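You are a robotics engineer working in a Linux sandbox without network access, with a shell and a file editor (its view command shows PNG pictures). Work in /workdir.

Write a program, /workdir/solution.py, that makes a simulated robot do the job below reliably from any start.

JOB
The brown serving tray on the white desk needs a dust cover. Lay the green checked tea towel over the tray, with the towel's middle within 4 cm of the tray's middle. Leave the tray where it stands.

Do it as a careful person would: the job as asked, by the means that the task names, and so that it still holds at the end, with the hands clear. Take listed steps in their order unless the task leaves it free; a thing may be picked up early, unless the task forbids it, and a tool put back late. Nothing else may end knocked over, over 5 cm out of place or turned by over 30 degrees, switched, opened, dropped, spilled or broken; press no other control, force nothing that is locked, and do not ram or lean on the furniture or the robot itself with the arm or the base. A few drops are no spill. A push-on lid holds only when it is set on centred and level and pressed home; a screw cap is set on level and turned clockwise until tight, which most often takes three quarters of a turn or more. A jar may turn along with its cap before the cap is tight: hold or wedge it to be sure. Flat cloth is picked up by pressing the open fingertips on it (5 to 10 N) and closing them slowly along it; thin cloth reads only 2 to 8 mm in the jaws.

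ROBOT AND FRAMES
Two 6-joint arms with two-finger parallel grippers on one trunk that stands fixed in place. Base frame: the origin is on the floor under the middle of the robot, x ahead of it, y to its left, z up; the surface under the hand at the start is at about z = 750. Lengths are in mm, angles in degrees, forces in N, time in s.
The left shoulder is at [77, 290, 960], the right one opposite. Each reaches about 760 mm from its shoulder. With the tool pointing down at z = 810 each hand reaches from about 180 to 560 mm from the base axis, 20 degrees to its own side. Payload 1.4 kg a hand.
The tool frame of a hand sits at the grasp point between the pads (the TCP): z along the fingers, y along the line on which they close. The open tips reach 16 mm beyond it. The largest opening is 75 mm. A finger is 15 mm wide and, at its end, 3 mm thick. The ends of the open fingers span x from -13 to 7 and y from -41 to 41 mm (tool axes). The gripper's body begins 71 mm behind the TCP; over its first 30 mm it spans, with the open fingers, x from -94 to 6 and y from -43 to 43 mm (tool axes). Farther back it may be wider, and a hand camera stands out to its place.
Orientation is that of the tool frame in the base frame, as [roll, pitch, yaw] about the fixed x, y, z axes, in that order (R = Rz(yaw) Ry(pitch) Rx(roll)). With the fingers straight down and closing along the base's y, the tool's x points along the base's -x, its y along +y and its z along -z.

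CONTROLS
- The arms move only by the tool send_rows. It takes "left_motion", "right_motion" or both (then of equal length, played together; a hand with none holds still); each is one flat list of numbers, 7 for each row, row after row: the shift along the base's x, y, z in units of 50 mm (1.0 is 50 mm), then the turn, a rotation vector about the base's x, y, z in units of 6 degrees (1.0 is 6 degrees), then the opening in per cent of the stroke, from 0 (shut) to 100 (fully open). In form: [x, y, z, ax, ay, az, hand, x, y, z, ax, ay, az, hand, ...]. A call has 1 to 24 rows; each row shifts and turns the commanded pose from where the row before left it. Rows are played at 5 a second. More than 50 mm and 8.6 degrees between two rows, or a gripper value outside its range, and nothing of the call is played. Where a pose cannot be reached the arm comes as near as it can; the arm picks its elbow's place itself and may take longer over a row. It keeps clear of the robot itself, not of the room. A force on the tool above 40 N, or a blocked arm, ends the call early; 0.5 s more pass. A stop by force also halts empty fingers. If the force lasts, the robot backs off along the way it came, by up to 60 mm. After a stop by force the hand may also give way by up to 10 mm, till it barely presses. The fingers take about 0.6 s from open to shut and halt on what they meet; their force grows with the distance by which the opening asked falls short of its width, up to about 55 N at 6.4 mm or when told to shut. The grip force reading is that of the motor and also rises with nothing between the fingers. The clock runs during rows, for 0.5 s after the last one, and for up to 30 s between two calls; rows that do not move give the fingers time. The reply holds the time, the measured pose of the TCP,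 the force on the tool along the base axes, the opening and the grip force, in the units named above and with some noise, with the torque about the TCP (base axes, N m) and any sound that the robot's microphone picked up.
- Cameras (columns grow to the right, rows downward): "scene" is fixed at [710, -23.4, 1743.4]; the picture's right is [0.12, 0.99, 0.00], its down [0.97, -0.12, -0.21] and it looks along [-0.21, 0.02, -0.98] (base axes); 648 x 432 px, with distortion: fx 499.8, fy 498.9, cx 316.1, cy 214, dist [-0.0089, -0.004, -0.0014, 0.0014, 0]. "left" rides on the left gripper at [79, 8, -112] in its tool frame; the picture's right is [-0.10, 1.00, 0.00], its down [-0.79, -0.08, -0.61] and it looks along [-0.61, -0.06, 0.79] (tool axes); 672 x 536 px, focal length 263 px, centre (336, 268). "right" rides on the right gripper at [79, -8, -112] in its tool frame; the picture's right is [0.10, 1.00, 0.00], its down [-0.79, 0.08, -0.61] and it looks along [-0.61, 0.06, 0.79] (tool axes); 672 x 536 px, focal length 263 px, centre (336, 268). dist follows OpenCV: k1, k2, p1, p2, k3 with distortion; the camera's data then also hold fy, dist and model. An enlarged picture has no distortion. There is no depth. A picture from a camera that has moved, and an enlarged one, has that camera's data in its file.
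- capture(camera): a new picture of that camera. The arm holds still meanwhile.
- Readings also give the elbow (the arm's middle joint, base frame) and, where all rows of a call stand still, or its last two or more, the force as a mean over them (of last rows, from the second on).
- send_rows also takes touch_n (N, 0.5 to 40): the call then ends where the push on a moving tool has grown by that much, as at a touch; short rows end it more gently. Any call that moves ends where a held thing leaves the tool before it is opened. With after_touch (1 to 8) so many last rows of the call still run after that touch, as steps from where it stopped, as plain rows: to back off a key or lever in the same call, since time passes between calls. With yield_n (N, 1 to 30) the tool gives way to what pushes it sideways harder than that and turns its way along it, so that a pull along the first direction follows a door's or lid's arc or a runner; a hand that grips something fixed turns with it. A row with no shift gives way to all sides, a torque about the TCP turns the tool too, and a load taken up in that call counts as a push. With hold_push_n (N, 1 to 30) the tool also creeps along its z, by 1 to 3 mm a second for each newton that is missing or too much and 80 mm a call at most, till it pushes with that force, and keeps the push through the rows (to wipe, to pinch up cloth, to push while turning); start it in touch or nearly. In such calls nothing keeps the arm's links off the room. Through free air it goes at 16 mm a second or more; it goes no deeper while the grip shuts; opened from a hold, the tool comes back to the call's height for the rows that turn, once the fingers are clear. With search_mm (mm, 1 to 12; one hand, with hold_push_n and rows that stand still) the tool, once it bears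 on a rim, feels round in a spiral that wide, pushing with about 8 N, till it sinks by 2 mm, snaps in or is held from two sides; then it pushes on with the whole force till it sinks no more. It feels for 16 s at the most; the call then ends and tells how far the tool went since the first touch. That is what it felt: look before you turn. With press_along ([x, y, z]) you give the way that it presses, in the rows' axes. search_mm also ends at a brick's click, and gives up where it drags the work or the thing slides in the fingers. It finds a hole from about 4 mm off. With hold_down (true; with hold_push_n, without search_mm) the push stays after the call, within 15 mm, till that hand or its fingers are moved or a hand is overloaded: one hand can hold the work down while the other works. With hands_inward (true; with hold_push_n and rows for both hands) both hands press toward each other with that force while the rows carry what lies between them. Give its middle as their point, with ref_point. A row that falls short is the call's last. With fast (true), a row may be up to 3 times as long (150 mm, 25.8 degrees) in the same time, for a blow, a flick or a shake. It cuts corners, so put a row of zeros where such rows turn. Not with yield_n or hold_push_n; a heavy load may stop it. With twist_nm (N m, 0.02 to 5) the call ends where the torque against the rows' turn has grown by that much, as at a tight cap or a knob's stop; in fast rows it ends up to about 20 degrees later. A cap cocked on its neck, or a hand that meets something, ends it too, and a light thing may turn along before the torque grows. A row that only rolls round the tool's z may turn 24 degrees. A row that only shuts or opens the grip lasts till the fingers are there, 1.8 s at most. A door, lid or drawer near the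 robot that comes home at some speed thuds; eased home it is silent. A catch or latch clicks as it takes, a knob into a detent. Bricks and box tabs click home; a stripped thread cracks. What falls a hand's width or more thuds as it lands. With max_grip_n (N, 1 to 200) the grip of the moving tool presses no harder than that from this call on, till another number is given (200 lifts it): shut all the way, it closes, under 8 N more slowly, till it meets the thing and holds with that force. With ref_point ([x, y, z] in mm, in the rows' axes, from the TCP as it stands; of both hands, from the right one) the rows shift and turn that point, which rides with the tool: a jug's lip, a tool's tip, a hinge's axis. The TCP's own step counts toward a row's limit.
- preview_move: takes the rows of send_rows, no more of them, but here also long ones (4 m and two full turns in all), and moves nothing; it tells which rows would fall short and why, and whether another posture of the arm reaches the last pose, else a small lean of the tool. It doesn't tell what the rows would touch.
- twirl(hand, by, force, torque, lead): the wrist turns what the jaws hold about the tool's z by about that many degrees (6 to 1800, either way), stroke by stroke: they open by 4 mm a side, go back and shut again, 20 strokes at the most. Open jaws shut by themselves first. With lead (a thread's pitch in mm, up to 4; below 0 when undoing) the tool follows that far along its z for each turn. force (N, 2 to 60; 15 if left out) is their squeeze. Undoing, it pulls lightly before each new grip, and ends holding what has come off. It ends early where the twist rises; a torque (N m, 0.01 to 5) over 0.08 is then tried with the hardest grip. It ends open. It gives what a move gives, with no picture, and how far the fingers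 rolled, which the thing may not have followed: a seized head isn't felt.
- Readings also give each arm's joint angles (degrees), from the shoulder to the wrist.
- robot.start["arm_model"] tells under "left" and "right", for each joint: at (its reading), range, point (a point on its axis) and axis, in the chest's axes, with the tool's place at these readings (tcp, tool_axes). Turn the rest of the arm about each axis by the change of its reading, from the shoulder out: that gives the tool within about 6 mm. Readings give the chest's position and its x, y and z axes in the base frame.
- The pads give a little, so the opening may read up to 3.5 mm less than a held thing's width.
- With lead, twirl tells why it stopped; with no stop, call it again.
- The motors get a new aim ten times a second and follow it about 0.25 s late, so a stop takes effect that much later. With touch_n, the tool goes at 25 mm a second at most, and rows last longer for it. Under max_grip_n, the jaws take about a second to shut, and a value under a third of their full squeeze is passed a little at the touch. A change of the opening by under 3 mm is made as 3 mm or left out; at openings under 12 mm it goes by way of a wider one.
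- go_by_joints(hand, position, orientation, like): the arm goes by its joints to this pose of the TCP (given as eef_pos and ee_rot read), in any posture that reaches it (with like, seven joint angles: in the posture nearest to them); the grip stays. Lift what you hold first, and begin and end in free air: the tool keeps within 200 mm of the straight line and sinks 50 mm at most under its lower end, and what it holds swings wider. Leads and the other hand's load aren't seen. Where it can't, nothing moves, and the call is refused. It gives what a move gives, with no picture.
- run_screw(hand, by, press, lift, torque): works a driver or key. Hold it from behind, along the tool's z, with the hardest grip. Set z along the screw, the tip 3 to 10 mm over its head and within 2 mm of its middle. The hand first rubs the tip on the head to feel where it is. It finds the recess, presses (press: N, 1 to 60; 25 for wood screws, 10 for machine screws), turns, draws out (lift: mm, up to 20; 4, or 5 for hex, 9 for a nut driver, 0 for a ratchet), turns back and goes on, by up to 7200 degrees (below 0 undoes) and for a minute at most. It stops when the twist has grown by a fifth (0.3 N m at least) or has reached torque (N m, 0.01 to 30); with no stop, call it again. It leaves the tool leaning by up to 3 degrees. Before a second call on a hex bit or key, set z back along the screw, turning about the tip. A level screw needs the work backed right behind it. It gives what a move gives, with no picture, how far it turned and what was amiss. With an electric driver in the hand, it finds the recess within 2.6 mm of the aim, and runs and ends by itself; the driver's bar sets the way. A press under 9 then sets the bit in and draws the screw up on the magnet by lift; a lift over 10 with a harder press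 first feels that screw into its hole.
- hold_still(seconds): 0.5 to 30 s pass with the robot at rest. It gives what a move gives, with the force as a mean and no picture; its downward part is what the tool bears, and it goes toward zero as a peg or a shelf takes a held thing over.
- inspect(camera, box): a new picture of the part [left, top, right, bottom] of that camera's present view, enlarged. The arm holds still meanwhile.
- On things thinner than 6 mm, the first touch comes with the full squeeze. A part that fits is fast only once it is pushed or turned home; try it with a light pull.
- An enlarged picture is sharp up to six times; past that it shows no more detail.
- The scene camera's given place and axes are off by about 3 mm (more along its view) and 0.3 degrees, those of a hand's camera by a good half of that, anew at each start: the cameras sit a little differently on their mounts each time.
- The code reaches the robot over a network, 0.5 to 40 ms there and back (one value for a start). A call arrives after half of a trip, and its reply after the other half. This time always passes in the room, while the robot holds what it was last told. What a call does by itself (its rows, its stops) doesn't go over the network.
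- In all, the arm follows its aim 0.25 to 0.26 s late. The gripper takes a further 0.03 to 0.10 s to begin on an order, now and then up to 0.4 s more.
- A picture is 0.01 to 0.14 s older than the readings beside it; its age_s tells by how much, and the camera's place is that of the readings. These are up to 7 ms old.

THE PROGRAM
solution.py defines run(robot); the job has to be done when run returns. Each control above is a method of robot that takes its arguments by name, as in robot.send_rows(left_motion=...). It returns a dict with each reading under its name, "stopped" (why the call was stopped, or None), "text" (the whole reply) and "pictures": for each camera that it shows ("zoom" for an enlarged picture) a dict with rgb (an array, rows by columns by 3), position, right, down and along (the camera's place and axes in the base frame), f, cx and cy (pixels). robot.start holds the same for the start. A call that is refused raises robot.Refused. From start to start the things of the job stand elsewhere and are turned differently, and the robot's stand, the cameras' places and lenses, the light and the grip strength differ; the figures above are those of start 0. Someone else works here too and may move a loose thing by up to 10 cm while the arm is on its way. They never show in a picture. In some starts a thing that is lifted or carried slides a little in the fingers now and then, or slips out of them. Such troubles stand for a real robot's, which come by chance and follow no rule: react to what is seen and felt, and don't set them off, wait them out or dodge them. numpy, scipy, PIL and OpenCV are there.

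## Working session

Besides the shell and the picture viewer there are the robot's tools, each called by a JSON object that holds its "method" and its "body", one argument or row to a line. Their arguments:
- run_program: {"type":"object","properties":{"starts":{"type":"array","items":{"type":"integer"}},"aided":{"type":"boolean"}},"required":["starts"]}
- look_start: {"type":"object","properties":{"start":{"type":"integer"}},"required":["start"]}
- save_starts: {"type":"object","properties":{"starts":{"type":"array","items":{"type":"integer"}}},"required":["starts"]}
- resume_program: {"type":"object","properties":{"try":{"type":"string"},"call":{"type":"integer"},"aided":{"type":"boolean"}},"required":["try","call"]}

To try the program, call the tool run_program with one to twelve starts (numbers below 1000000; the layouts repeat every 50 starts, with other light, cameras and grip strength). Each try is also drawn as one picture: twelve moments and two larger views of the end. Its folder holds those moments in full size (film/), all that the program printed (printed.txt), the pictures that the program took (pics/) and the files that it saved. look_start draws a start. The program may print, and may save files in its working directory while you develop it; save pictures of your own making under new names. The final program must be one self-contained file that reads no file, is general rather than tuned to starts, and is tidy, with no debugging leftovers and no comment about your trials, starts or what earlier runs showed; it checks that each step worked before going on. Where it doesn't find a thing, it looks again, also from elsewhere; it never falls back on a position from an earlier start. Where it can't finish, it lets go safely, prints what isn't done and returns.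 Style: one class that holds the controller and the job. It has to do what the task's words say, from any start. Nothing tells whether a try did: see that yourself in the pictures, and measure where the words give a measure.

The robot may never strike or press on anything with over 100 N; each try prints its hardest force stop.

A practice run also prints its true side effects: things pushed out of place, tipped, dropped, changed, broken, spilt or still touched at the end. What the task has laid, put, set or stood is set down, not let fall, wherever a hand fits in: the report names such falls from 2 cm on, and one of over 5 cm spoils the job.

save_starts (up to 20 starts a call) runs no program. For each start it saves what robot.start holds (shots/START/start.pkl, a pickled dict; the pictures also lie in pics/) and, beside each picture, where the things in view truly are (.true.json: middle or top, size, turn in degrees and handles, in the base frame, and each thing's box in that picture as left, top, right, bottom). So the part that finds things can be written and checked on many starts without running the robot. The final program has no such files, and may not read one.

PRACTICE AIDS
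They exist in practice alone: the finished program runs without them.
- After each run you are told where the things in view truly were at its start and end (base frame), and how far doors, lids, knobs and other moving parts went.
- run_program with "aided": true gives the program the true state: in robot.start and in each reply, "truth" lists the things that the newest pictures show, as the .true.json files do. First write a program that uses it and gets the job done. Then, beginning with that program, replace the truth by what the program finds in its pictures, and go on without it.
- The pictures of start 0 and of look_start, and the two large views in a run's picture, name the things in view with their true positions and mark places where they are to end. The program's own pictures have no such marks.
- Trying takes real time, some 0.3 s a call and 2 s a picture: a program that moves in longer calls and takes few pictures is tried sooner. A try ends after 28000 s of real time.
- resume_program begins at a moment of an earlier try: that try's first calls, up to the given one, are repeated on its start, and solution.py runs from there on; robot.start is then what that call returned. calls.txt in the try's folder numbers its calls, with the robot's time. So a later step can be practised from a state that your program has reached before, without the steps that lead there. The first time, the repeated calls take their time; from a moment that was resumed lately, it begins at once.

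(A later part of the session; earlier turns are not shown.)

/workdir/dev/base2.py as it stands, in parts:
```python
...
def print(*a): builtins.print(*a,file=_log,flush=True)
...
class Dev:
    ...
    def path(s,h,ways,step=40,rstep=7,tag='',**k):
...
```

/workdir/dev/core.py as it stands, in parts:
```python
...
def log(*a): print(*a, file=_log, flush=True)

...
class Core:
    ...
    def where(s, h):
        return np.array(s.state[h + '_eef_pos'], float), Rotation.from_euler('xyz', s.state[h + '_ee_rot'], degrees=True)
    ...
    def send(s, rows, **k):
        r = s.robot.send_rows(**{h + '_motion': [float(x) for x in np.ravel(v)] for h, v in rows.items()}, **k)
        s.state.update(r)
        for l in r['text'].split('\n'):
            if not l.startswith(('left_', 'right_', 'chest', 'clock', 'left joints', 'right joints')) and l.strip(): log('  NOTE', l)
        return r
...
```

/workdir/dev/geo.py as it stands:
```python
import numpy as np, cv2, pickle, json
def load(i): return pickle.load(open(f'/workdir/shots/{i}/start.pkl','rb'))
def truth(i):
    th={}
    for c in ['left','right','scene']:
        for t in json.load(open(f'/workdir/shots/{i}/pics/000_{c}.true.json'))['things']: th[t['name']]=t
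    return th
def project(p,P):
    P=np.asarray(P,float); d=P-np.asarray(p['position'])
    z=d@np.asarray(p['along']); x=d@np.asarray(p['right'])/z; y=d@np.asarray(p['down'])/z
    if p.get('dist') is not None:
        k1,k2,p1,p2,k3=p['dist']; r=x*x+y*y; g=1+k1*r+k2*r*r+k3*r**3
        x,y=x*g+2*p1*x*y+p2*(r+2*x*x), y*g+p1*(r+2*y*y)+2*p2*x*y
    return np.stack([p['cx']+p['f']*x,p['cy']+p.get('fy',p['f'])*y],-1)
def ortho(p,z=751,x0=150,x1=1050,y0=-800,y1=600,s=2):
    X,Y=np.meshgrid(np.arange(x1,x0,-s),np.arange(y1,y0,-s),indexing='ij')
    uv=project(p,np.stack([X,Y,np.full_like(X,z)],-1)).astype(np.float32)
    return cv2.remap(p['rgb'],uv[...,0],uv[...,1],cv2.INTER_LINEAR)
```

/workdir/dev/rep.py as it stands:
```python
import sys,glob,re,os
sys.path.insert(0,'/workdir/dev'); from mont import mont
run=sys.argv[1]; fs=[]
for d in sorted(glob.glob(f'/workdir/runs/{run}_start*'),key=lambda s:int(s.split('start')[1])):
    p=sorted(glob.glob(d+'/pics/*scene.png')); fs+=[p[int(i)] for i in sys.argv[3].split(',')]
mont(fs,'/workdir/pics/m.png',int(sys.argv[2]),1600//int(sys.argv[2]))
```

{"method": "run_program", "body": {
  "starts": [14,12,23,22,30,21],
  "aided": true
}}

```text
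start 14: the program ran to its end; ended at 48 s after 26 calls; force stops 1, the hardest at 40 N; side effects: towel is still touched; picture: runs/015_start14/film.png
truly, at the start (base frame, mm): tea towel middle [600.0, 221.0, 751.0], its own corners [[387.0, 357.0, 752.0], [400.0, 62.0, 751.0], [816.0, 85.0, 754.0], [798.0, 381.0, 752.0]], 99% lying open; tray top [630.0, -271.0, 754.0], turned 99.0 degrees; serving tray middle [630.0, -271.0, 761.0], turned 99.0 degrees; sponge middle [500.0, -543.0, 766.0]
truly, at the end (base frame, mm): tea towel middle [566.0, 210.0, 756.0], its own corners [[379.0, 345.0, 752.0], [414.0, 56.0, 791.0], [673.0, 77.0, 751.0], [790.0, 312.0, 752.0]], 77% lying open; tray top [630.0, -271.0, 754.0], turned 99.0 degrees; serving tray middle [630.0, -271.0, 761.0], turned 99.0 degrees

start 12: the program ran to its end; ended at 70 s after 39 calls; force stops 0; side effects: none; picture: runs/015_start12/film.png
truly, at the start (base frame, mm): tea towel middle [600.0, 271.0, 751.0], its own corners [[387.0, 407.0, 752.0], [400.0, 112.0, 751.0], [816.0, 135.0, 754.0], [798.0, 431.0, 752.0]], 99% lying open; tray top [673.0, -188.0, 754.0], turned -135.0 degrees; serving tray middle [673.0, -188.0, 761.0], turned -135.0 degrees
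truly, at the end (base frame, mm): tea towel middle [693.0, -175.0, 762.0], its own corners [[627.0, -379.0, 751.0], [847.0, -360.0, 751.0], [803.0, 24.0, 754.0], [550.0, -10.0, 753.0]], 78% lying open; tray top [673.0, -188.0, 754.0], turned -135.0 degrees; sponge middle [606.0, -450.0, 766.0]

start 23: the program ran to its end; ended at 71 s after 39 calls; force stops 0; side effects: none; picture: runs/015_start23/film.png
truly, at the start (base frame, mm): tea towel middle [550.0, 271.0, 751.0], its own corners [[337.0, 407.0, 752.0], [350.0, 112.0, 751.0], [766.0, 135.0, 754.0], [748.0, 432.0, 752.0]], 99% lying open; tray top [714.0, -136.0, 754.0], turned 61.0 degrees; serving tray middle [714.0, -136.0, 761.0], turned 61.0 degrees
truly, at the end (base frame, mm): tea towel middle [693.0, -153.0, 760.0], its own corners [[636.0, -359.0, 752.0], [853.0, -334.0, 755.0], [809.0, 53.0, 751.0], [541.0, 20.0, 754.0]], 83% lying open; tray top [714.0, -136.0, 754.0], turned 61.0 degrees; sponge middle [518.0, -450.0, 766.0]

start 22: the program ran to its end; ended at 71 s after 39 calls; force stops 0; side effects: none; picture: runs/015_start22/film.png
truly, at the start (base frame, mm): tea towel middle [550.0, 171.0, 751.0], its own corners [[337.0, 307.0, 752.0], [350.0, 12.0, 751.0], [766.0, 35.0, 754.0], [748.0, 332.0, 752.0]], 99% lying open; tray top [522.0, -255.0, 754.0], turned -78.0 degrees; serving tray middle [522.0, -255.0, 761.0], turned -78.0 degrees; sponge middle [450.0, -595.0, 766.0]
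truly, at the end (base frame, mm): tea towel middle [532.0, -259.0, 761.0], its own corners [[488.0, -469.0, 751.0], [706.0, -425.0, 751.0], [623.0, -40.0, 754.0], [348.0, -93.0, 751.0]], 86% lying open; tray top [522.0, -255.0, 754.0], turned -78.0 degrees; sponge middle [450.0, -595.0, 766.0]; serving tray middle [522.0, -255.0, 761.0], turned -78.0 degrees
truly, parts that move: lower desk drawer slides from 0 (shut) to 270 (open) mm: 0 at the start, 0 to 0 on the way, 0 at the end

start 30: the program ran to its end; ended at 69 s after 39 calls; force stops 0; side effects: none; picture: runs/015_start30/film.png
truly, at the start (base frame, mm): tea towel middle [550.0, 271.0, 751.0], its own corners [[337.0, 407.0, 752.0], [350.0, 112.0, 751.0], [766.0, 135.0, 754.0], [748.0, 432.0, 752.0]], 99% lying open; tray top [491.0, -260.0, 754.0], turned -92.0 degrees; serving tray middle [491.0, -260.0, 761.0], turned -92.0 degrees
truly, at the end (base frame, mm): tea towel middle [493.0, -255.0, 763.0], its own corners [[428.0, -457.0, 752.0], [653.0, -427.0, 751.0], [583.0, -46.0, 752.0], [339.0, -84.0, 753.0]], 74% lying open; tray top [491.0, -260.0, 754.0], turned -92.0 degrees; sponge middle [450.0, -563.0, 766.0]; serving tray middle [491.0, -260.0, 761.0], turned -92.0 degrees
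truly, parts that move: lower desk drawer slides from 0 (shut) to 270 (open) mm: 0 at the start, 0 to 0 on the way, 0 at the end

start 21: the program ran to its end; ended at 64 s after 39 calls; force stops 0; side effects: none; picture: runs/015_start21/film.png
truly, at the start (base frame, mm): tea towel middle [500.0, 221.0, 751.0], its own corners [[287.0, 357.0, 752.0], [300.0, 62.0, 751.0], [716.0, 85.0, 754.0], [698.0, 382.0, 752.0]], 99% lying open; tray top [556.0, -239.0, 754.0], turned -58.0 degrees; serving tray middle [556.0, -239.0, 761.0], turned -58.0 degrees
truly, at the end (base frame, mm): tea towel middle [564.0, -233.0, 764.0], its own corners [[560.0, -412.0, 753.0], [765.0, -340.0, 751.0], [614.0, -14.0, 752.0], [350.0, -136.0, 751.0]], 69% lying open; tray top [556.0, -239.0, 754.0], turned -58.0 degrees; sponge middle [524.0, -500.0, 766.0]; serving tray middle [556.0, -239.0, 761.0], turned -58.0 degrees
```

```bash
cd /workdir; for d in runs/015_start*; do echo $d; grep -E "^(plan|pinch|RESULT|lay)|NOTE" $d/log.txt | cut -c1-140; done; python3 dev/rep.py 015 4 -5,-3,-2,-1
```

```text
runs/015_start12
plan [ 673. -188.] -135.0 10 [ 671.3 -178.2] 0.916 10
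  NOTE stops so far: 1
  NOTE stopped in row 19 (left hand): the arm was blocked; the commanded pose is now the measured one
  NOTE stops so far: 1
  NOTE stops so far: 1
  NOTE stops so far: 1
  NOTE stops so far: 1
  NOTE stops so far: 1
  NOTE stops so far: 1
  NOTE stops so far: 1
pinch t=28.3 l [687. 148. 754.] err=[21. -6. -9.] rot=[ -2.6 -11.2  -0.4] F=[ 2. -1.  9.] w=2.0 gf=53.9 tilt=48
  NOTE stops so far: 1
  NOTE stops so far: 1
  NOTE right hand out of reach, approached as far as the arm can: row 16 (row 16: the arm would meet the other arm; short by 35.0 mm and 5.0
  NOTE stops so far: 1
  NOTE stops so far: 1
  NOTE stops so far: 1
  NOTE stops so far: 1
pinch t=41.8 r [441. 150. 769.] err=[ 8. 15.  5.] rot=[ 5.8 -4.1  0.8] F=[2. 1. 9.] w=2.4 gf=54.4 tilt=31
  NOTE stops so far: 1
  NOTE right hand out of reach, approached as far as the arm can: row 1 (row 1: the arm would meet the other arm; short by 20.0 mm and 1.0 d
  NOTE stops so far: 1
  NOTE stops so far: 1
  NOTE stops so far: 1
  NOTE stops so far: 1
  NOTE stops so far: 1
lay t=60.9 l [739.  -3. 807.] err=[-4. -8.  2.] rot=[ 0.9  1.7 -0.7] F=[-3. -2.  2.] w=2.0 gf=54.0 tilt=64
lay t=60.9 r [ 804. -320.  807.] err=[3. 5. 2.] rot=[ 0.9  0.5 -0. ] F=[-13.   3.   4.] w=2.4 gf=53.8 tilt=64
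  NOTE stops so far: 1
  NOTE stops so far: 1
  NOTE stops so far: 1
  NOTE stops so far: 1
RESULT err [20. 13.] vs plan [22. -1.] open 0.78
runs/015_start14
plan [ 630. -271.] 99.0 15 [ 630. -271.] 0.998 0
  NOTE stops so far: 1
  NOTE stopped in row 20 (left hand): the arm was blocked; the commanded pose is now the measured one
  NOTE stops so far: 1
  NOTE stops so far: 1
  NOTE stops so far: 1
  NOTE stops so far: 1
  NOTE stops so far: 1
  NOTE stops so far: 1
  NOTE stops so far: 1
pinch t=28.0 l [678.  98. 763.] err=[22. -7.  0.] rot=[ -3.1 -10.8  -0.1] F=[1. 1. 8.] w=2.1 gf=57.9 tilt=49
  NOTE stops so far: 1
  NOTE stops so far: 1
  NOTE right hand out of reach, approached as far as the arm can: row 15 (row 15: the arm would meet the other arm; short by 29.0 mm and 4.0
  NOTE stops so far: 1
  NOTE right hand out of reach, approached as far as the arm can: row 1 (row 1: the arm would meet the other arm; short by 9.0 mm and 1.0 de
  NOTE stops so far: 1
  NOTE right hand out of reach, approached as far as the arm can: row 1 (row 1: the arm would meet the other arm; short by 31.0 mm and 2.0 d
  NOTE stops so far: 1
  NOTE stops so far: 1
pinch t=38.5 r [412.  51. 778.] err=[-21. -37.  13.] rot=[-0.3  0.7 -4.2] F=[ 1.  2. -0.] w=0.0 gf=44.5 tilt=19
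  NOTE stops so far: 2, the hardest at 40 N
  NOTE stopped in row 13 (right hand): the force on the tool passed its limit at 40 N (the readings are from after the stop); the commanded 
pinch t=42.0 r [404.  57. 770.] err=[-29. -31.   4.] rot=[ 2.7  0.5 -3.6] F=[2. 3. 0.] w=0.0 gf=44.3 tilt=22
  NOTE stops so far: 2, the hardest at 40 N
pinch t=46.3 r [408.  59. 768.] err=[-26. -28.   3.] rot=[ 4.9 -1.5 -3.6] F=[-3. -3. 13.] w=0.0 gf=49.3 tilt=25
  NOTE stops so far: 2, the hardest at 40 N
  NOTE stops so far: 2, the hardest at 40 N
runs/015_start21
plan [ 556. -239.] -58.0 25 [ 556. -239.] 0.998 0
pinch t=23.9 l [630. 111. 760.] err=[16. -8. -4.] rot=[-2.8 -7.4 -0.4] F=[3. 0. 9.] w=2.2 gf=57.1 tilt=34
  NOTE right hand out of reach, approached as far as the arm can: row 14 (row 14: the arm would meet the other arm; short by 5.0 mm and 1.0 
pinch t=36.5 r [336.  96. 775.] err=[ 2. 12. 10.] rot=[ 3.6 -0.8  0.7] F=[-1. -1. 10.] w=2.2 gf=56.6 tilt=23
  NOTE right hand out of reach, approached as far as the arm can: row 1 (row 1: the arm would meet the other arm; short by 11.0 mm and 0.0 d
lay t=55.4 l [576. -56. 812.] err=[ -2. -13.   7.] rot=[-1.5 -0.1 -2.2] F=[-10.   2.   1.] w=2.2 gf=56.7 tilt=27
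lay t=55.4 r [ 718. -344.  806.] err=[-1.  4.  1.] rot=[ 0.7 -0.1 -0.5] F=[-18.   3.   2.] w=2.2 gf=57.2 tilt=36
RESULT err [8. 6.] vs plan [10.  2.] open 0.69
runs/015_start22
plan [ 522. -255.] -78.0 10 [ 522. -255.] 0.999 0
pinch t=30.5 l [613.  54. 761.] err=[24. -9. -3.] rot=[ -3.8 -10.1  -0.1] F=[ 3. -2. 10.] w=3.4 gf=5.8 tilt=37
pinch t=42.6 r [387.  50. 770.] err=[ 5. 11.  5.] rot=[ 3.8 -2.3  0.6] F=[ 1.  1. 10.] w=1.4 gf=56.4 tilt=24
  NOTE right hand out of reach, approached as far as the arm can: row 1 (row 1: the arm would meet the other arm; short by 3.0 mm and 0.0 de
lay t=62.0 l [592. -76. 806.] err=[-2. -4.  1.] rot=[ 0.6  0.5 -1.2] F=[-5.  2.  2.] w=2.2 gf=57.5 tilt=31
lay t=62.0 r [ 650. -404.  809.] err=[-2. -2.  4.] rot=[-0.4 -0.7 -1. ] F=[-16.   4.   1.] w=1.4 gf=57.7 tilt=23
RESULT err [10. -4.] vs plan [ 9. -6.] open 0.86
runs/015_start23
plan [ 714. -136.] 61.0 10 [ 674.6 -142.9] 0.886 40
pinch t=29.9 l [640. 158. 761.] err=[20. -1. -4.] rot=[-1.1 -9.3  0.1] F=[ 3. -0. 11.] w=3.2 gf=6.1 tilt=33
  NOTE right hand out of reach, approached as far as the arm can: row 16 (row 16: the arm would meet the other arm; short by 29.0 mm and 4.0
  NOTE the right forearm leant on something, up to 7 N
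pinch t=43.2 r [393. 150. 762.] err=[12. 15. -3.] rot=[ 5.7 -5.4  0.3] F=[2. 2. 8.] w=2.2 gf=53.3 tilt=28
  NOTE right hand out of reach, approached as far as the arm can: row 1 (row 1: the arm would meet the other arm; short by 13.0 mm and 2.0 d
lay t=61.7 l [742.  33. 805.] err=[-5. -7.  0.] rot=[ 0.7  1.3 -0.5] F=[-7. -1.  3.] w=2.2 gf=53.1 tilt=59
lay t=61.7 r [ 804. -291.  787.] err=[ -1.  -1. -18.] rot=[ 0.4  3.1 -0.2] F=[-8.  1.  3.] w=2.2 gf=52.8 tilt=65
  NOTE stops so far: 1
  NOTE stopped in row 6 (right hand): the arm was blocked; the commanded pose is now the measured one
  NOTE stops so far: 1
  NOTE stops so far: 1
RESULT err [-21. -17.] vs plan [ 16. -13.] open 0.83
runs/015_start30
plan [ 491. -260.] -92.0 5 [ 491. -260.] 0.998 0
pinch t=24.7 l [643. 148. 771.] err=[15. -9.  7.] rot=[-2.4 -6.2 -0.7] F=[ 4. -2.  9.] w=1.9 gf=49.8 tilt=33
  NOTE right hand out of reach, approached as far as the arm can: row 16 (row 16: the arm would meet the other arm; short by 11.0 mm and 2.0
pinch t=40.8 r [400. 145. 771.] err=[11. 15.  6.] rot=[ 5.  -4.6  0.3] F=[ 1.  2. 10.] w=2.1 gf=49.8 tilt=27
  NOTE right hand out of reach, approached as far as the arm can: row 1 (row 1: the arm would meet the other arm; short by 9.0 mm and 1.0 de
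lay t=59.8 l [ 584. -102.  821.] err=[  5. -17.  16.] rot=[-1.8 -2.3 -1.7] F=[-6. -1.  3.] w=1.8 gf=49.7 tilt=33
lay t=59.8 r [ 603. -412.  805.] err=[-4.  6.  0.] rot=[-0.4 -0.  -0.3] F=[-11.   4.   1.] w=2.1 gf=49.7 tilt=22
RESULT err [2. 5.] vs plan [2. 5.] open 0.74
```

View /workdir/pics/m.png

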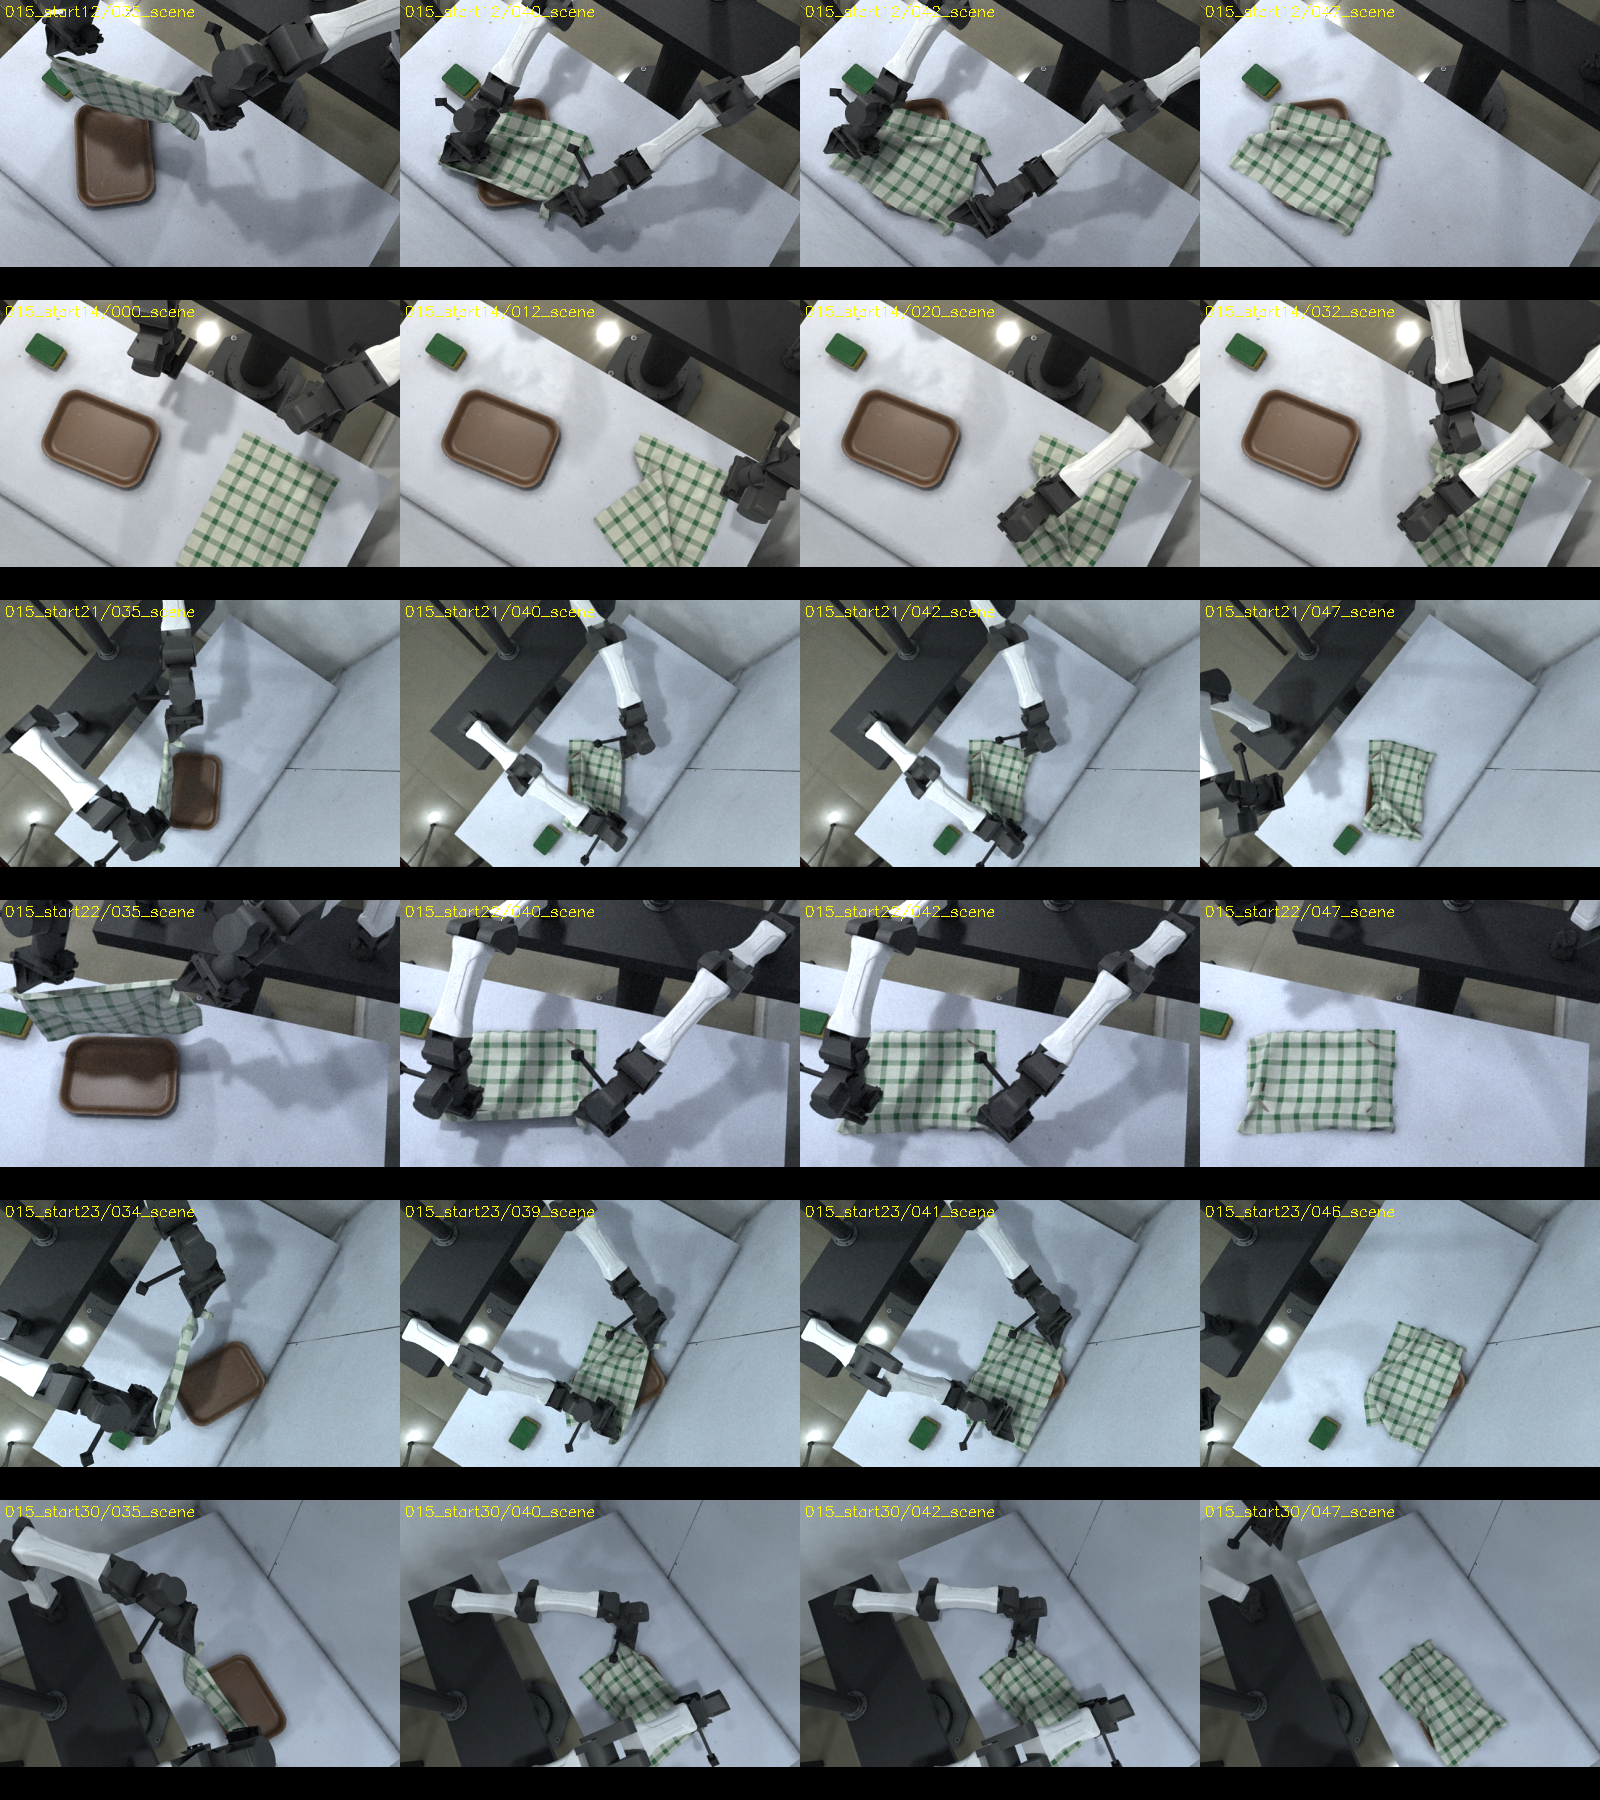

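```bash
cd /workdir; sed -i "s/'left joints', 'right joints')) and/'left joints', 'right joints', 'stops so far')) and/" dev/core.py; for s in 21 30 22; do echo $s; grep -A12 "^out" runs/015_start$s/log.txt | grep -v NOTE | head -11 | cut -c1-135; done; python3 - <<'E'
import cv2,numpy as np,glob
ims=[]
for s in (21,30,22):
    row=[]
    for k in (4,5,6):
        f=sorted(glob.glob(f'/workdir/runs/015_start{s}/pics/*scene.png'))[k+1]
        row.append(cv2.convertScaleAbs(cv2.imread(f),alpha=1.8))
    ims.append(np.hstack(row))
cv2.imwrite('/workdir/pics/m.png',cv2.resize(np.vstack(ims),None,fx=.8,fy=.8))
E
```

```text
21
out t=46.6 l [ 406. -131. 1070.] err=[ 9. -3. 10.] rot=[-2.5 -2.2  2.2] F=[-3.  1. -4.] w=2.2 gf=56.6 tilt=47
out t=46.6 r [ 539. -417. 1053.] err=[ 1. 15. -7.] rot=[1.6 1.9 2.2] F=[-1.  4.  2.] w=2.2 gf=57.1 tilt=42
   towel [465, -269, 930] [[566, -422, 769], [549, -446, 1024], [447, -133, 1071], [380, -107, 807]] open 0.13 top 1074.0
touch t=50.1 l [ 404. -135.  993.] err=[ 7. -7.  8.] rot=[-1.8 -1.6  0.5] F=[-0. -1. -0.] w=2.2 gf=57.5 tilt=40
touch t=50.1 r [ 537. -424.  981.] err=[-1.  8. -4.] rot=[0.7 1.3 0.9] F=[-4.  5.  2.] w=2.2 gf=56.8 tilt=37
   towel [472, -267, 861] [[558, -416, 753], [546, -453, 954], [446, -140, 992], [358, -112, 751]] open 0.2 top 995.0
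lay t=55.4 l [576. -56. 812.] err=[ -2. -13.   7.] rot=[-1.5 -0.1 -2.2] F=[-10.   2.   1.] w=2.2 gf=56.7 tilt=27
lay t=55.4 r [ 718. -344.  806.] err=[-1.  4.  1.] rot=[ 0.7 -0.1 -0.5] F=[-18.   3.   2.] w=2.2 gf=57.2 tilt=36
   towel [561, -235, 770] [[560, -412, 753], [735, -375, 781], [610, -43, 794], [349, -136, 751]] open 0.62 top 812.0
   towel [564, -233, 764] [[560, -412, 753], [765, -340, 751], [614, -14, 752], [350, -136, 751]] open 0.69 top 793.0
up t=58.7 l [547. -22. 862.] err=[ -3.   4. -20.] rot=[ 1.2  1.7 -0.5] F=[-0. -1. -2.] w=37.1 gf=0.1 tilt=20
30
out t=51.0 l [ 380. -107. 1072.] err=[ 1. -5. 12.] rot=[-3.  -1.1  0. ] F=[-2.  2. -4.] w=1.9 gf=50.1 tilt=47
out t=51.0 r [ 410. -427. 1049.] err=[  2.   8. -11.] rot=[1.4 1.3 1.9] F=[-1.  5. -1.] w=2.2 gf=49.6 tilt=42
   towel [391, -264, 929] [[453, -455, 788], [404, -458, 1050], [424, -101, 1050], [369, -68, 787]] open 0.13 top 1057.0
touch t=54.5 l [ 380. -109.  992.] err=[ 1. -7.  7.] rot=[-2. -1.  0.] F=[-1. -2. -0.] w=1.9 gf=49.9 tilt=40
touch t=54.5 r [ 410. -431.  988.] err=[1. 4. 3.] rot=[ 0.7 -0.1  0.9] F=[-0.  4.  2.] w=2.2 gf=49.7 tilt=38
   towel [398, -267, 864] [[420, -456, 753], [404, -461, 989], [425, -101, 968], [333, -83, 753]] open 0.18 top 990.0
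lay t=59.8 l [ 584. -102.  821.] err=[  5. -17.  16.] rot=[-1.8 -2.3 -1.7] F=[-6. -1.  3.] w=1.8 gf=49.7 tilt=33
lay t=59.8 r [ 603. -412.  805.] err=[-4.  6.  0.] rot=[-0.4 -0.  -0.3] F=[-11.   4.   1.] w=2.1 gf=49.7 tilt=22
   towel [491, -257, 767] [[428, -457, 751], [604, -443, 806], [595, -63, 751], [339, -84, 753]] open 0.69 top 807.0
   towel [493, -255, 763] [[428, -457, 752], [653, -427, 751], [583, -46, 752], [339, -84, 753]] open 0.74 top 783.0
up t=63.1 l [564. -62. 871.] err=[ 6. -4.  2.] rot=[ 0.2 -1.5 -0.2] F=[13. -8.  0.] w=37.8 gf=0.1 tilt=27
22
out t=53.0 l [ 396. -110. 1068.] err=[-1. -4.  8.] rot=[-2.2 -0.4  0.6] F=[-5.  4. -3.] w=2.2 gf=57.1 tilt=46
out t=53.0 r [ 457. -428. 1054.] err=[ 2.  9. -6.] rot=[0.7 1.1 2.1] F=[-0.  2. -1.] w=1.4 gf=56.7 tilt=43
   towel [425, -265, 943] [[489, -454, 805], [486, -461, 1057], [430, -129, 1062], [353, -72, 808]] open 0.12 top 1078.0
touch t=56.6 l [ 399. -112.  993.] err=[ 2. -5.  8.] rot=[-1.4 -0.9  0.2] F=[ 2. -3.  1.] w=2.2 gf=57.3 tilt=40
touch t=56.6 r [ 457. -434.  990.] err=[2. 3. 5.] rot=[ 0.2 -0.2  0.7] F=[-5.  5. -1.] w=1.4 gf=57.6 tilt=38
   towel [428, -271, 875] [[481, -461, 751], [490, -464, 990], [433, -129, 981], [369, -77, 751]] open 0.19 top 1000.0
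lay t=62.0 l [592. -76. 806.] err=[-2. -4.  1.] rot=[ 0.6  0.5 -1.2] F=[-5.  2.  2.] w=2.2 gf=57.5 tilt=31
lay t=62.0 r [ 650. -404.  809.] err=[-2. -2.  4.] rot=[-0.4 -0.7 -1. ] F=[-16.   4.   1.] w=1.4 gf=57.7 tilt=23
   towel [528, -257, 769] [[489, -466, 751], [688, -426, 795], [622, -68, 777], [346, -91, 751]] open 0.78 top 813.0
   towel [532, -259, 761] [[488, -469, 751], [706, -425, 751], [623, -40, 754], [348, -93, 751]] open 0.86 top 779.0
up t=65.3 l [574. -53. 869.] err=[  2.  -0. -13.] rot=[ 0.8  0.4 -0. ] F=[ 8. -5.  1.] w=37.2 gf=0.1 tilt=29
```

View /workdir/pics/m.png

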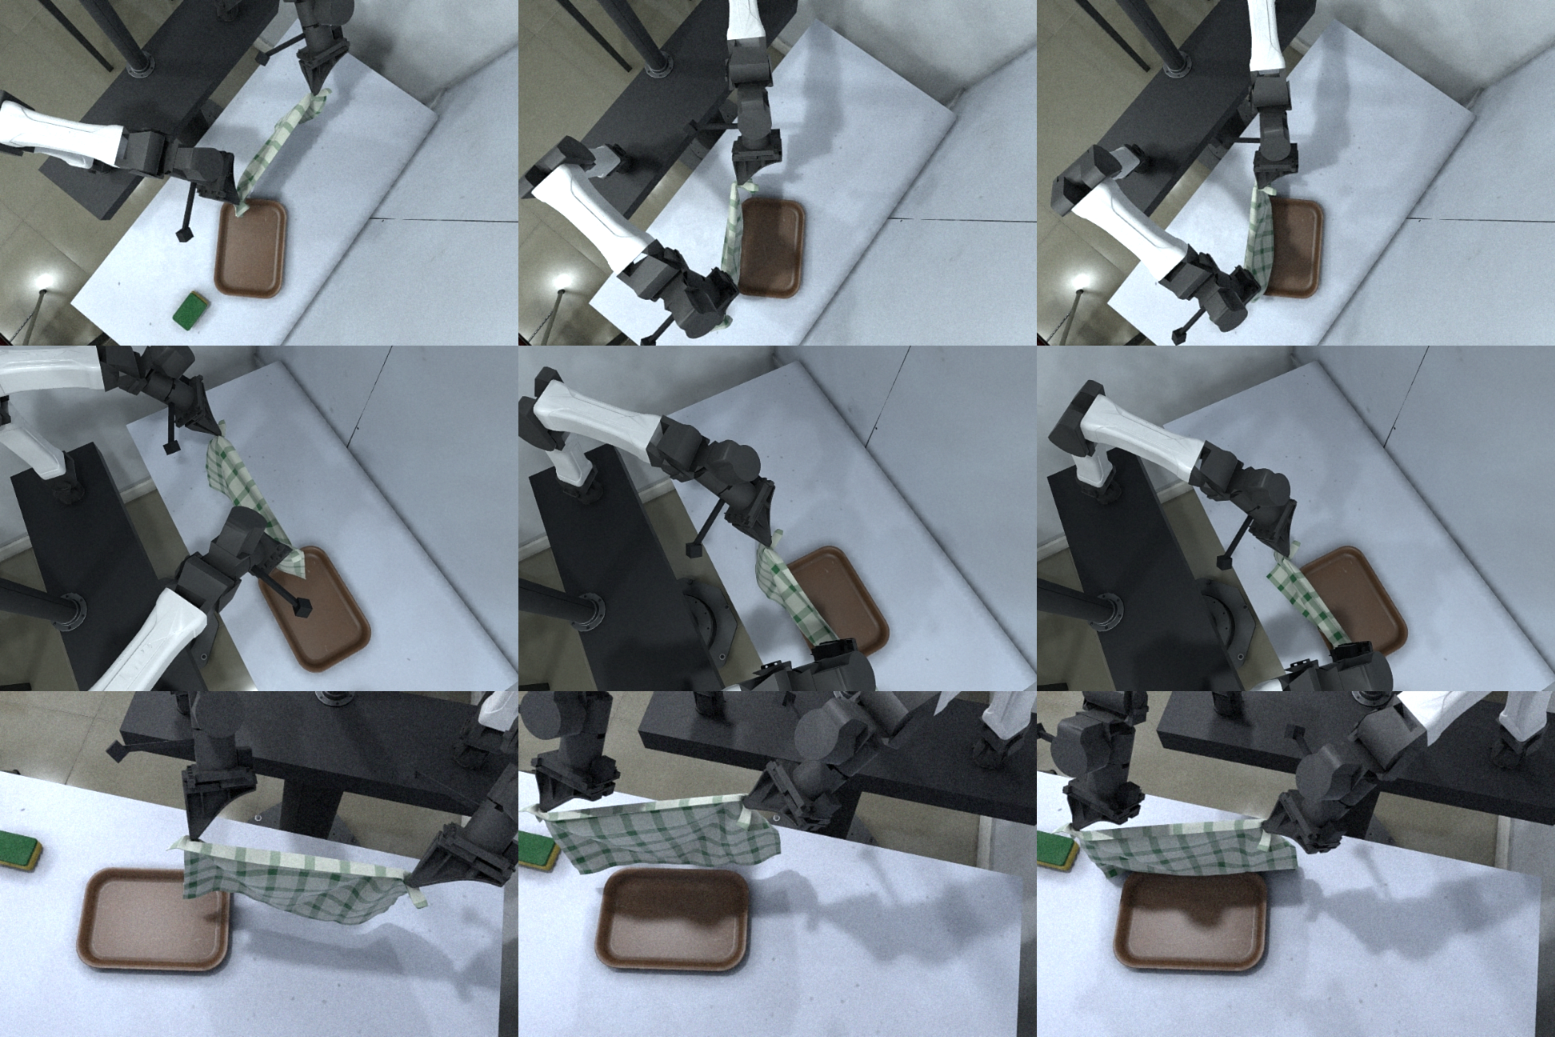

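```bash
cd /workdir; grep -A9 "^lay t=61.7 l" runs/015_start23/log.txt | grep -v "stops so" | cut -c1-150; sed -n 5,16p runs/015_start14/log.txt | grep -v "stops so" | cut -c1-150; grep -n -i -E "blocked|leant" runs/015_start23/printed.txt | head; sed -n 5,9p runs/015_start14/calls.txt | cut -c1-250; ls runs/015_start14/film
```

```text
lay t=61.7 l [742.  33. 805.] err=[-5. -7.  0.] rot=[ 0.7  1.3 -0.5] F=[-7. -1.  3.] w=2.2 gf=53.1 tilt=59
lay t=61.7 r [ 804. -291.  787.] err=[ -1.  -1. -18.] rot=[ 0.4  3.1 -0.2] F=[-8.  1.  3.] w=2.2 gf=52.8 tilt=65
   towel [686, -145, 779] [[636, -359, 752], [772, -314, 852], [778, 37, 810], [542, 20, 754]] open 0.63 top 854.0
   towel [695, -152, 760] [[637, -360, 752], [857, -329, 761], [809, 53, 751], [541, 20, 754]] open 0.82 top 784.0
  NOTE stopped in row 6 (right hand): the arm was blocked; the commanded pose is now the measured one
up t=65.6 l [709.  56. 856.] err=[ -1.   1. -18.] rot=[0.5 1.4 0.2] F=[ 0.  0. -0.] w=37.1 gf=0.0 tilt=58
up t=65.6 r [ 766. -301.  885.] err=[ 0. -2. 23.] rot=[ 0.3 -3.4 -0.7] F=[-13.  -1.   4.] w=37.1 gf=0.0 tilt=71
up t=67.9 l [542.  56. 973.] err=[ 1.  1. -7.] rot=[-0.3  0.7  0.1] F=[-2.  2. -3.] w=37.1 gf=0.0 tilt=37
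above t=5.9 l [652. 121. 820.] err=[3. 3. 7.] rot=[-0.5 -0.4  0.5] F=[-15.   5.   0.] w=22.8 gf=0.0 tilt=35
near t=7.2 l [650. 117. 773.] err=[ 1. -1.  4.] rot=[-0.2 -0.4 -0.3] F=[-7.  3.  2.] w=22.8 gf=0.0 tilt=34
near t=8.0 l [651. 117. 767.] err=[ 3. -1.  2.] rot=[-0.3 -0.3 -0.3] F=[-12.   4.   3.] w=22.8 gf=0.0 tilt=34
  NOTE stopped in row 20 (left hand): the arm was blocked; the commanded pose is now the measured one
wipe t=13.0 l [564. 168. 768.] err=[ 51. -19.   4.] rot=[ -4.4 -17.3  -1.5] F=[ 0. -1. -1.] w=22.8 gf=0.0 tilt=52
lift t=14.2 l [558. 170. 790.] err=[-11.   3. -15.] rot=[ 0.7  3.  -0.1] F=[-1.  0. -3.] w=22.8 gf=0.0 tilt=49
sync t=15.3 l [568. 170. 814.] err=[ 4.  2. 11.] rot=[-0.2 -1.3 -0.1] F=[-8.  4.  0.] w=22.8 gf=0.0 tilt=35
aside t=17.1 l [399. 296. 892.] err=[-1. -4. -8.] rot=[0.1 1.  0.1] F=[ 6.  0. -1.] w=22.8 gf=0.1 tilt=9
5 8.0 s send_rows
6 13.0 s send_rows
7 14.2 s send_rows
8 15.3 s send_rows
9 17.1 s send_rows
00_0s.png
01_2s.png
02_7s.png
03_13s.png
04_17s.png
05_28s.png
06_30s.png
07_35s.png
08_42s.png
09_47s.png
10_48s.png
11_48s.png
```

```bash
cd /workdir
cat > dev/chroma.py <<'E'
import sys; sys.path.insert(0,'dev')
from geo import *
out=[]
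for i in range(50):
    s=load(i); p=s['pictures']['scene']; t=truth(i)
    im=cv2.GaussianBlur(p['rgb'].astype(np.float32),(0,0),0.8)+2
    L=np.log(im); a=L[...,1]-L[...,0]; b=L[...,1]-L[...,2]; l=L.mean(-1)
    def samp(P):
        uv=project(p,P).round().astype(int); k=(uv[:,0]>=0)&(uv[:,0]<648)&(uv[:,1]>=0)&(uv[:,1]<432); uv=uv[k]
        return np.stack([x[uv[:,1],uv[:,0]] for x in (a,b,l)],-1)
    rng=np.random.default_rng(0); c=np.array(t['tea towel']['centre']); T=np.array(t['tray']['top'])
    tw=samp(c+rng.uniform(-1,1,(3000,3))*[190,130,0]); tr=samp(T+rng.uniform(-1,1,(1000,3))*[60,60,0])
    dk=samp(np.array([c[0]+50,-150,750])+rng.uniform(-1,1,(3000,3))*[240,400,0]); dk=dk[dk[:,2]>np.percentile(dk[:,2],50)]
    d=np.median(dk,0); tw-=d; tr-=d; tw=tw[tw[:,2]>-1.0]
    br=tw[tw[:,2]>np.percentile(tw[:,2],70)]; gr=tw[tw[:,0]>np.percentile(tw[:,0],85)]
    out.append(np.r_[d,dk.std(0)[:2],np.median(br,0),np.median(gr,0),np.median(tr,0)])
out=np.array(out); np.set_printoptions(precision=2,suppress=True,linewidth=200)
print('desk(a,b,l) sd(a,b) cream(3) green(3) tray(3)')
for q in (0,10,50,90,100): print(q,np.percentile(out,q,axis=0))
E
python3 dev/chroma.py
```

```text
desk(a,b,l) sd(a,b) cream(3) green(3) tray(3)
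0 [-0.07 -0.15  4.55  0.    0.   -0.02  0.06 -0.29  0.1   0.18 -0.73 -0.26  0.12 -0.93]
10 [ 0.   -0.13  4.62  0.    0.01 -0.    0.12 -0.22  0.11  0.19 -0.66 -0.25  0.13 -0.87]
50 [ 0.06 -0.08  4.73  0.01  0.02  0.    0.13 -0.17  0.14  0.21 -0.6  -0.21  0.2  -0.7 ]
90 [ 0.1  -0.02  4.82  0.01  0.04  0.    0.13 -0.11  0.16  0.22 -0.55 -0.14  0.24 -0.49]
100 [ 0.11  0.02  5.05  0.02  0.06  0.    0.13  0.05  0.19  0.23 -0.49 -0.13  0.25 -0.37]
```

```bash
cd /workdir; cat > dev/wall.py <<'E'
import sys; sys.path.insert(0,'dev')
from geo import *
ims=[];sp=[]
for i in range(50):
    s=load(i); p=s['pictures']['scene']; t=truth(i); w=t['tea towel']['centre'][0]+300
    X,Y=np.meshgrid(np.arange(600,1000,2.5),np.arange(-600,400,5.),indexing='ij')
    uv=project(p,np.stack([X,Y,X*0+750],-1)).astype(np.float32)
    L=np.log(p['rgb'].astype(np.float32).mean(-1)+2)
    m=cv2.remap(L,uv[...,0],uv[...,1],cv2.INTER_LINEAR,borderValue=np.nan)
    dip=np.minimum(m[:-16],m[16:])-m[8:-8]
    n=np.isfinite(dip).sum(1); pr=np.where(n>25,np.nanmedian(np.where(n[:,None]>0,dip,0),1),0)
    k=pr.argmax(); x=X[8+k,0]; rest=pr.copy(); rest[max(0,k-8):k+9]=0
    print(i,int(w),round(x-w),round(pr[k],2),round(rest.max(),2),n[int((w-620)/2.5)],end=' | ')
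    if 'sponge' in t:
        c=t['sponge']['centre']; u=project(p,[c[0],c[1],782]).round().astype(int)
        if 2<u[0]<645 and 2<u[1]<429:
            q=np.log(p['rgb'][u[1]-2:u[1]+3,u[0]-2:u[0]+3].reshape(-1,3).mean(0)+2); sp.append([q[1]-q[0],q[1]-q[2],q.mean()])
print(); print(np.percentile(sp,[0,50,100],axis=0).round(2))
P=np.array([[load(i)[h+'_eef_pos'] for h in ('left','right')] for i in range(50)]); print(P.min(0),P.max(0))
print({k:type(v).__name__ for k,v in load(0).items()}); print(load(0)['pictures']['scene'].keys())
E
python3 dev/wall.py
```

```text
0 850 -2 0.46 0.0 163 | 1 850 8 0.63 0.01 107 | 2 800 -2 0.55 0.0 134 | 3 850 8 0.42 0.0 167 | 4 800 5 0.49 0.0 190 | 5 800 -95 0.17 0.08 2 | 6 850 8 0.44 0.0 194 | 7 900 5 0.57 0.01 165 | 8 850 8 0.59 0.0 31 | 9 900 5 0.55 0.0 77 | 10 800 8 0.37 0.0 173 | 11 850 18 0.37 0.0 175 | 12 900 8 0.55 0.01 78 | 13 850 8 0.42 0.0 193 | 14 900 10 0.58 0.0 69 | 15 850 8 0.68 0.02 68 | 16 800 8 0.5 0.01 134 | 17 900 -92 0.24 0.17 0 | 18 850 8 0.36 0.0 200 | 19 850 2 0.45 0.0 155 | 20 800 5 0.43 0.0 145 | 21 800 2 0.45 0.0 162 | 22 850 -95 0.0 0.0 0 | 23 850 8 0.36 0.0 155 | 24 850 5 0.34 0.13 177 | 25 850 10 0.42 0.0 90 | 26 850 18 0.44 0.0 147 | 27 900 15 0.49 0.0 115 | 28 800 8 0.42 0.0 163 | 29 850 8 0.56 0.0 112 | 30 850 10 0.41 0.0 200 | 31 850 8 0.5 0.01 137 | 32 900 8 0.42 0.0 174 | 33 850 5 0.48 0.0 180 | 34 900 5 0.41 0.0 169 | 35 850 12 0.47 0.0 129 | 36 900 10 0.43 0.0 200 | 37 850 2 0.37 0.0 147 | 38 900 12 0.55 0.0 75 | 39 800 -2 0.5 0.0 155 | 40 800 10 0.6 0.0 122 | 41 800 2 0.43 0.01 104 | 42 850 12 0.5 0.0 105 | 43 850 8 0.54 0.0 133 | 44 850 22 0.37 0.0 137 | 45 900 15 0.52 0.0 173 | 46 800 5 0.46 0.0 147 | 47 850 10 0.59 0.01 123 | 48 900 5 0.5 0.0 171 | 49 800 5 0.52 0.0 143 | 
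[[ 0.01 -0.09  2.71]
 [ 0.61  0.44  3.63]
 [ 0.68  0.55  4.9 ]]
[[ 260.3   23.4  928. ]
 [ 250.8 -296.   927.9]] [[ 391.1  245.8 1021.4]
 [ 393.2  -56.4 1020.5]]
{'stopped': 'NoneType', 'text': 'str', 'clock': 'float', 'left_eef_pos': 'list', 'left_ee_rot': 'list', 'left_wrist_force': 'list', 'left_moment': 'list', 'left_width': 'float', 'left_finger_force': 'float', 'left_joint angles': 'list', 'left_elbow': 'list', 'right_eef_pos': 'list', 'right_ee_rot': 'list', 'right_wrist_force': 'list', 'right_moment': 'list', 'right_width': 'float', 'right_finger_force': 'float', 'right_joint angles': 'list', 'right_elbow': 'list', 'chest position': 'list', 'chest axes': 'list', 'pictures': 'dict', 'arm_model': 'dict'}
dict_keys(['position', 'right', 'down', 'along', 'f', 'cx', 'cy', 'fy', 'dist', 'model', 'age_s', 'rgb'])
```

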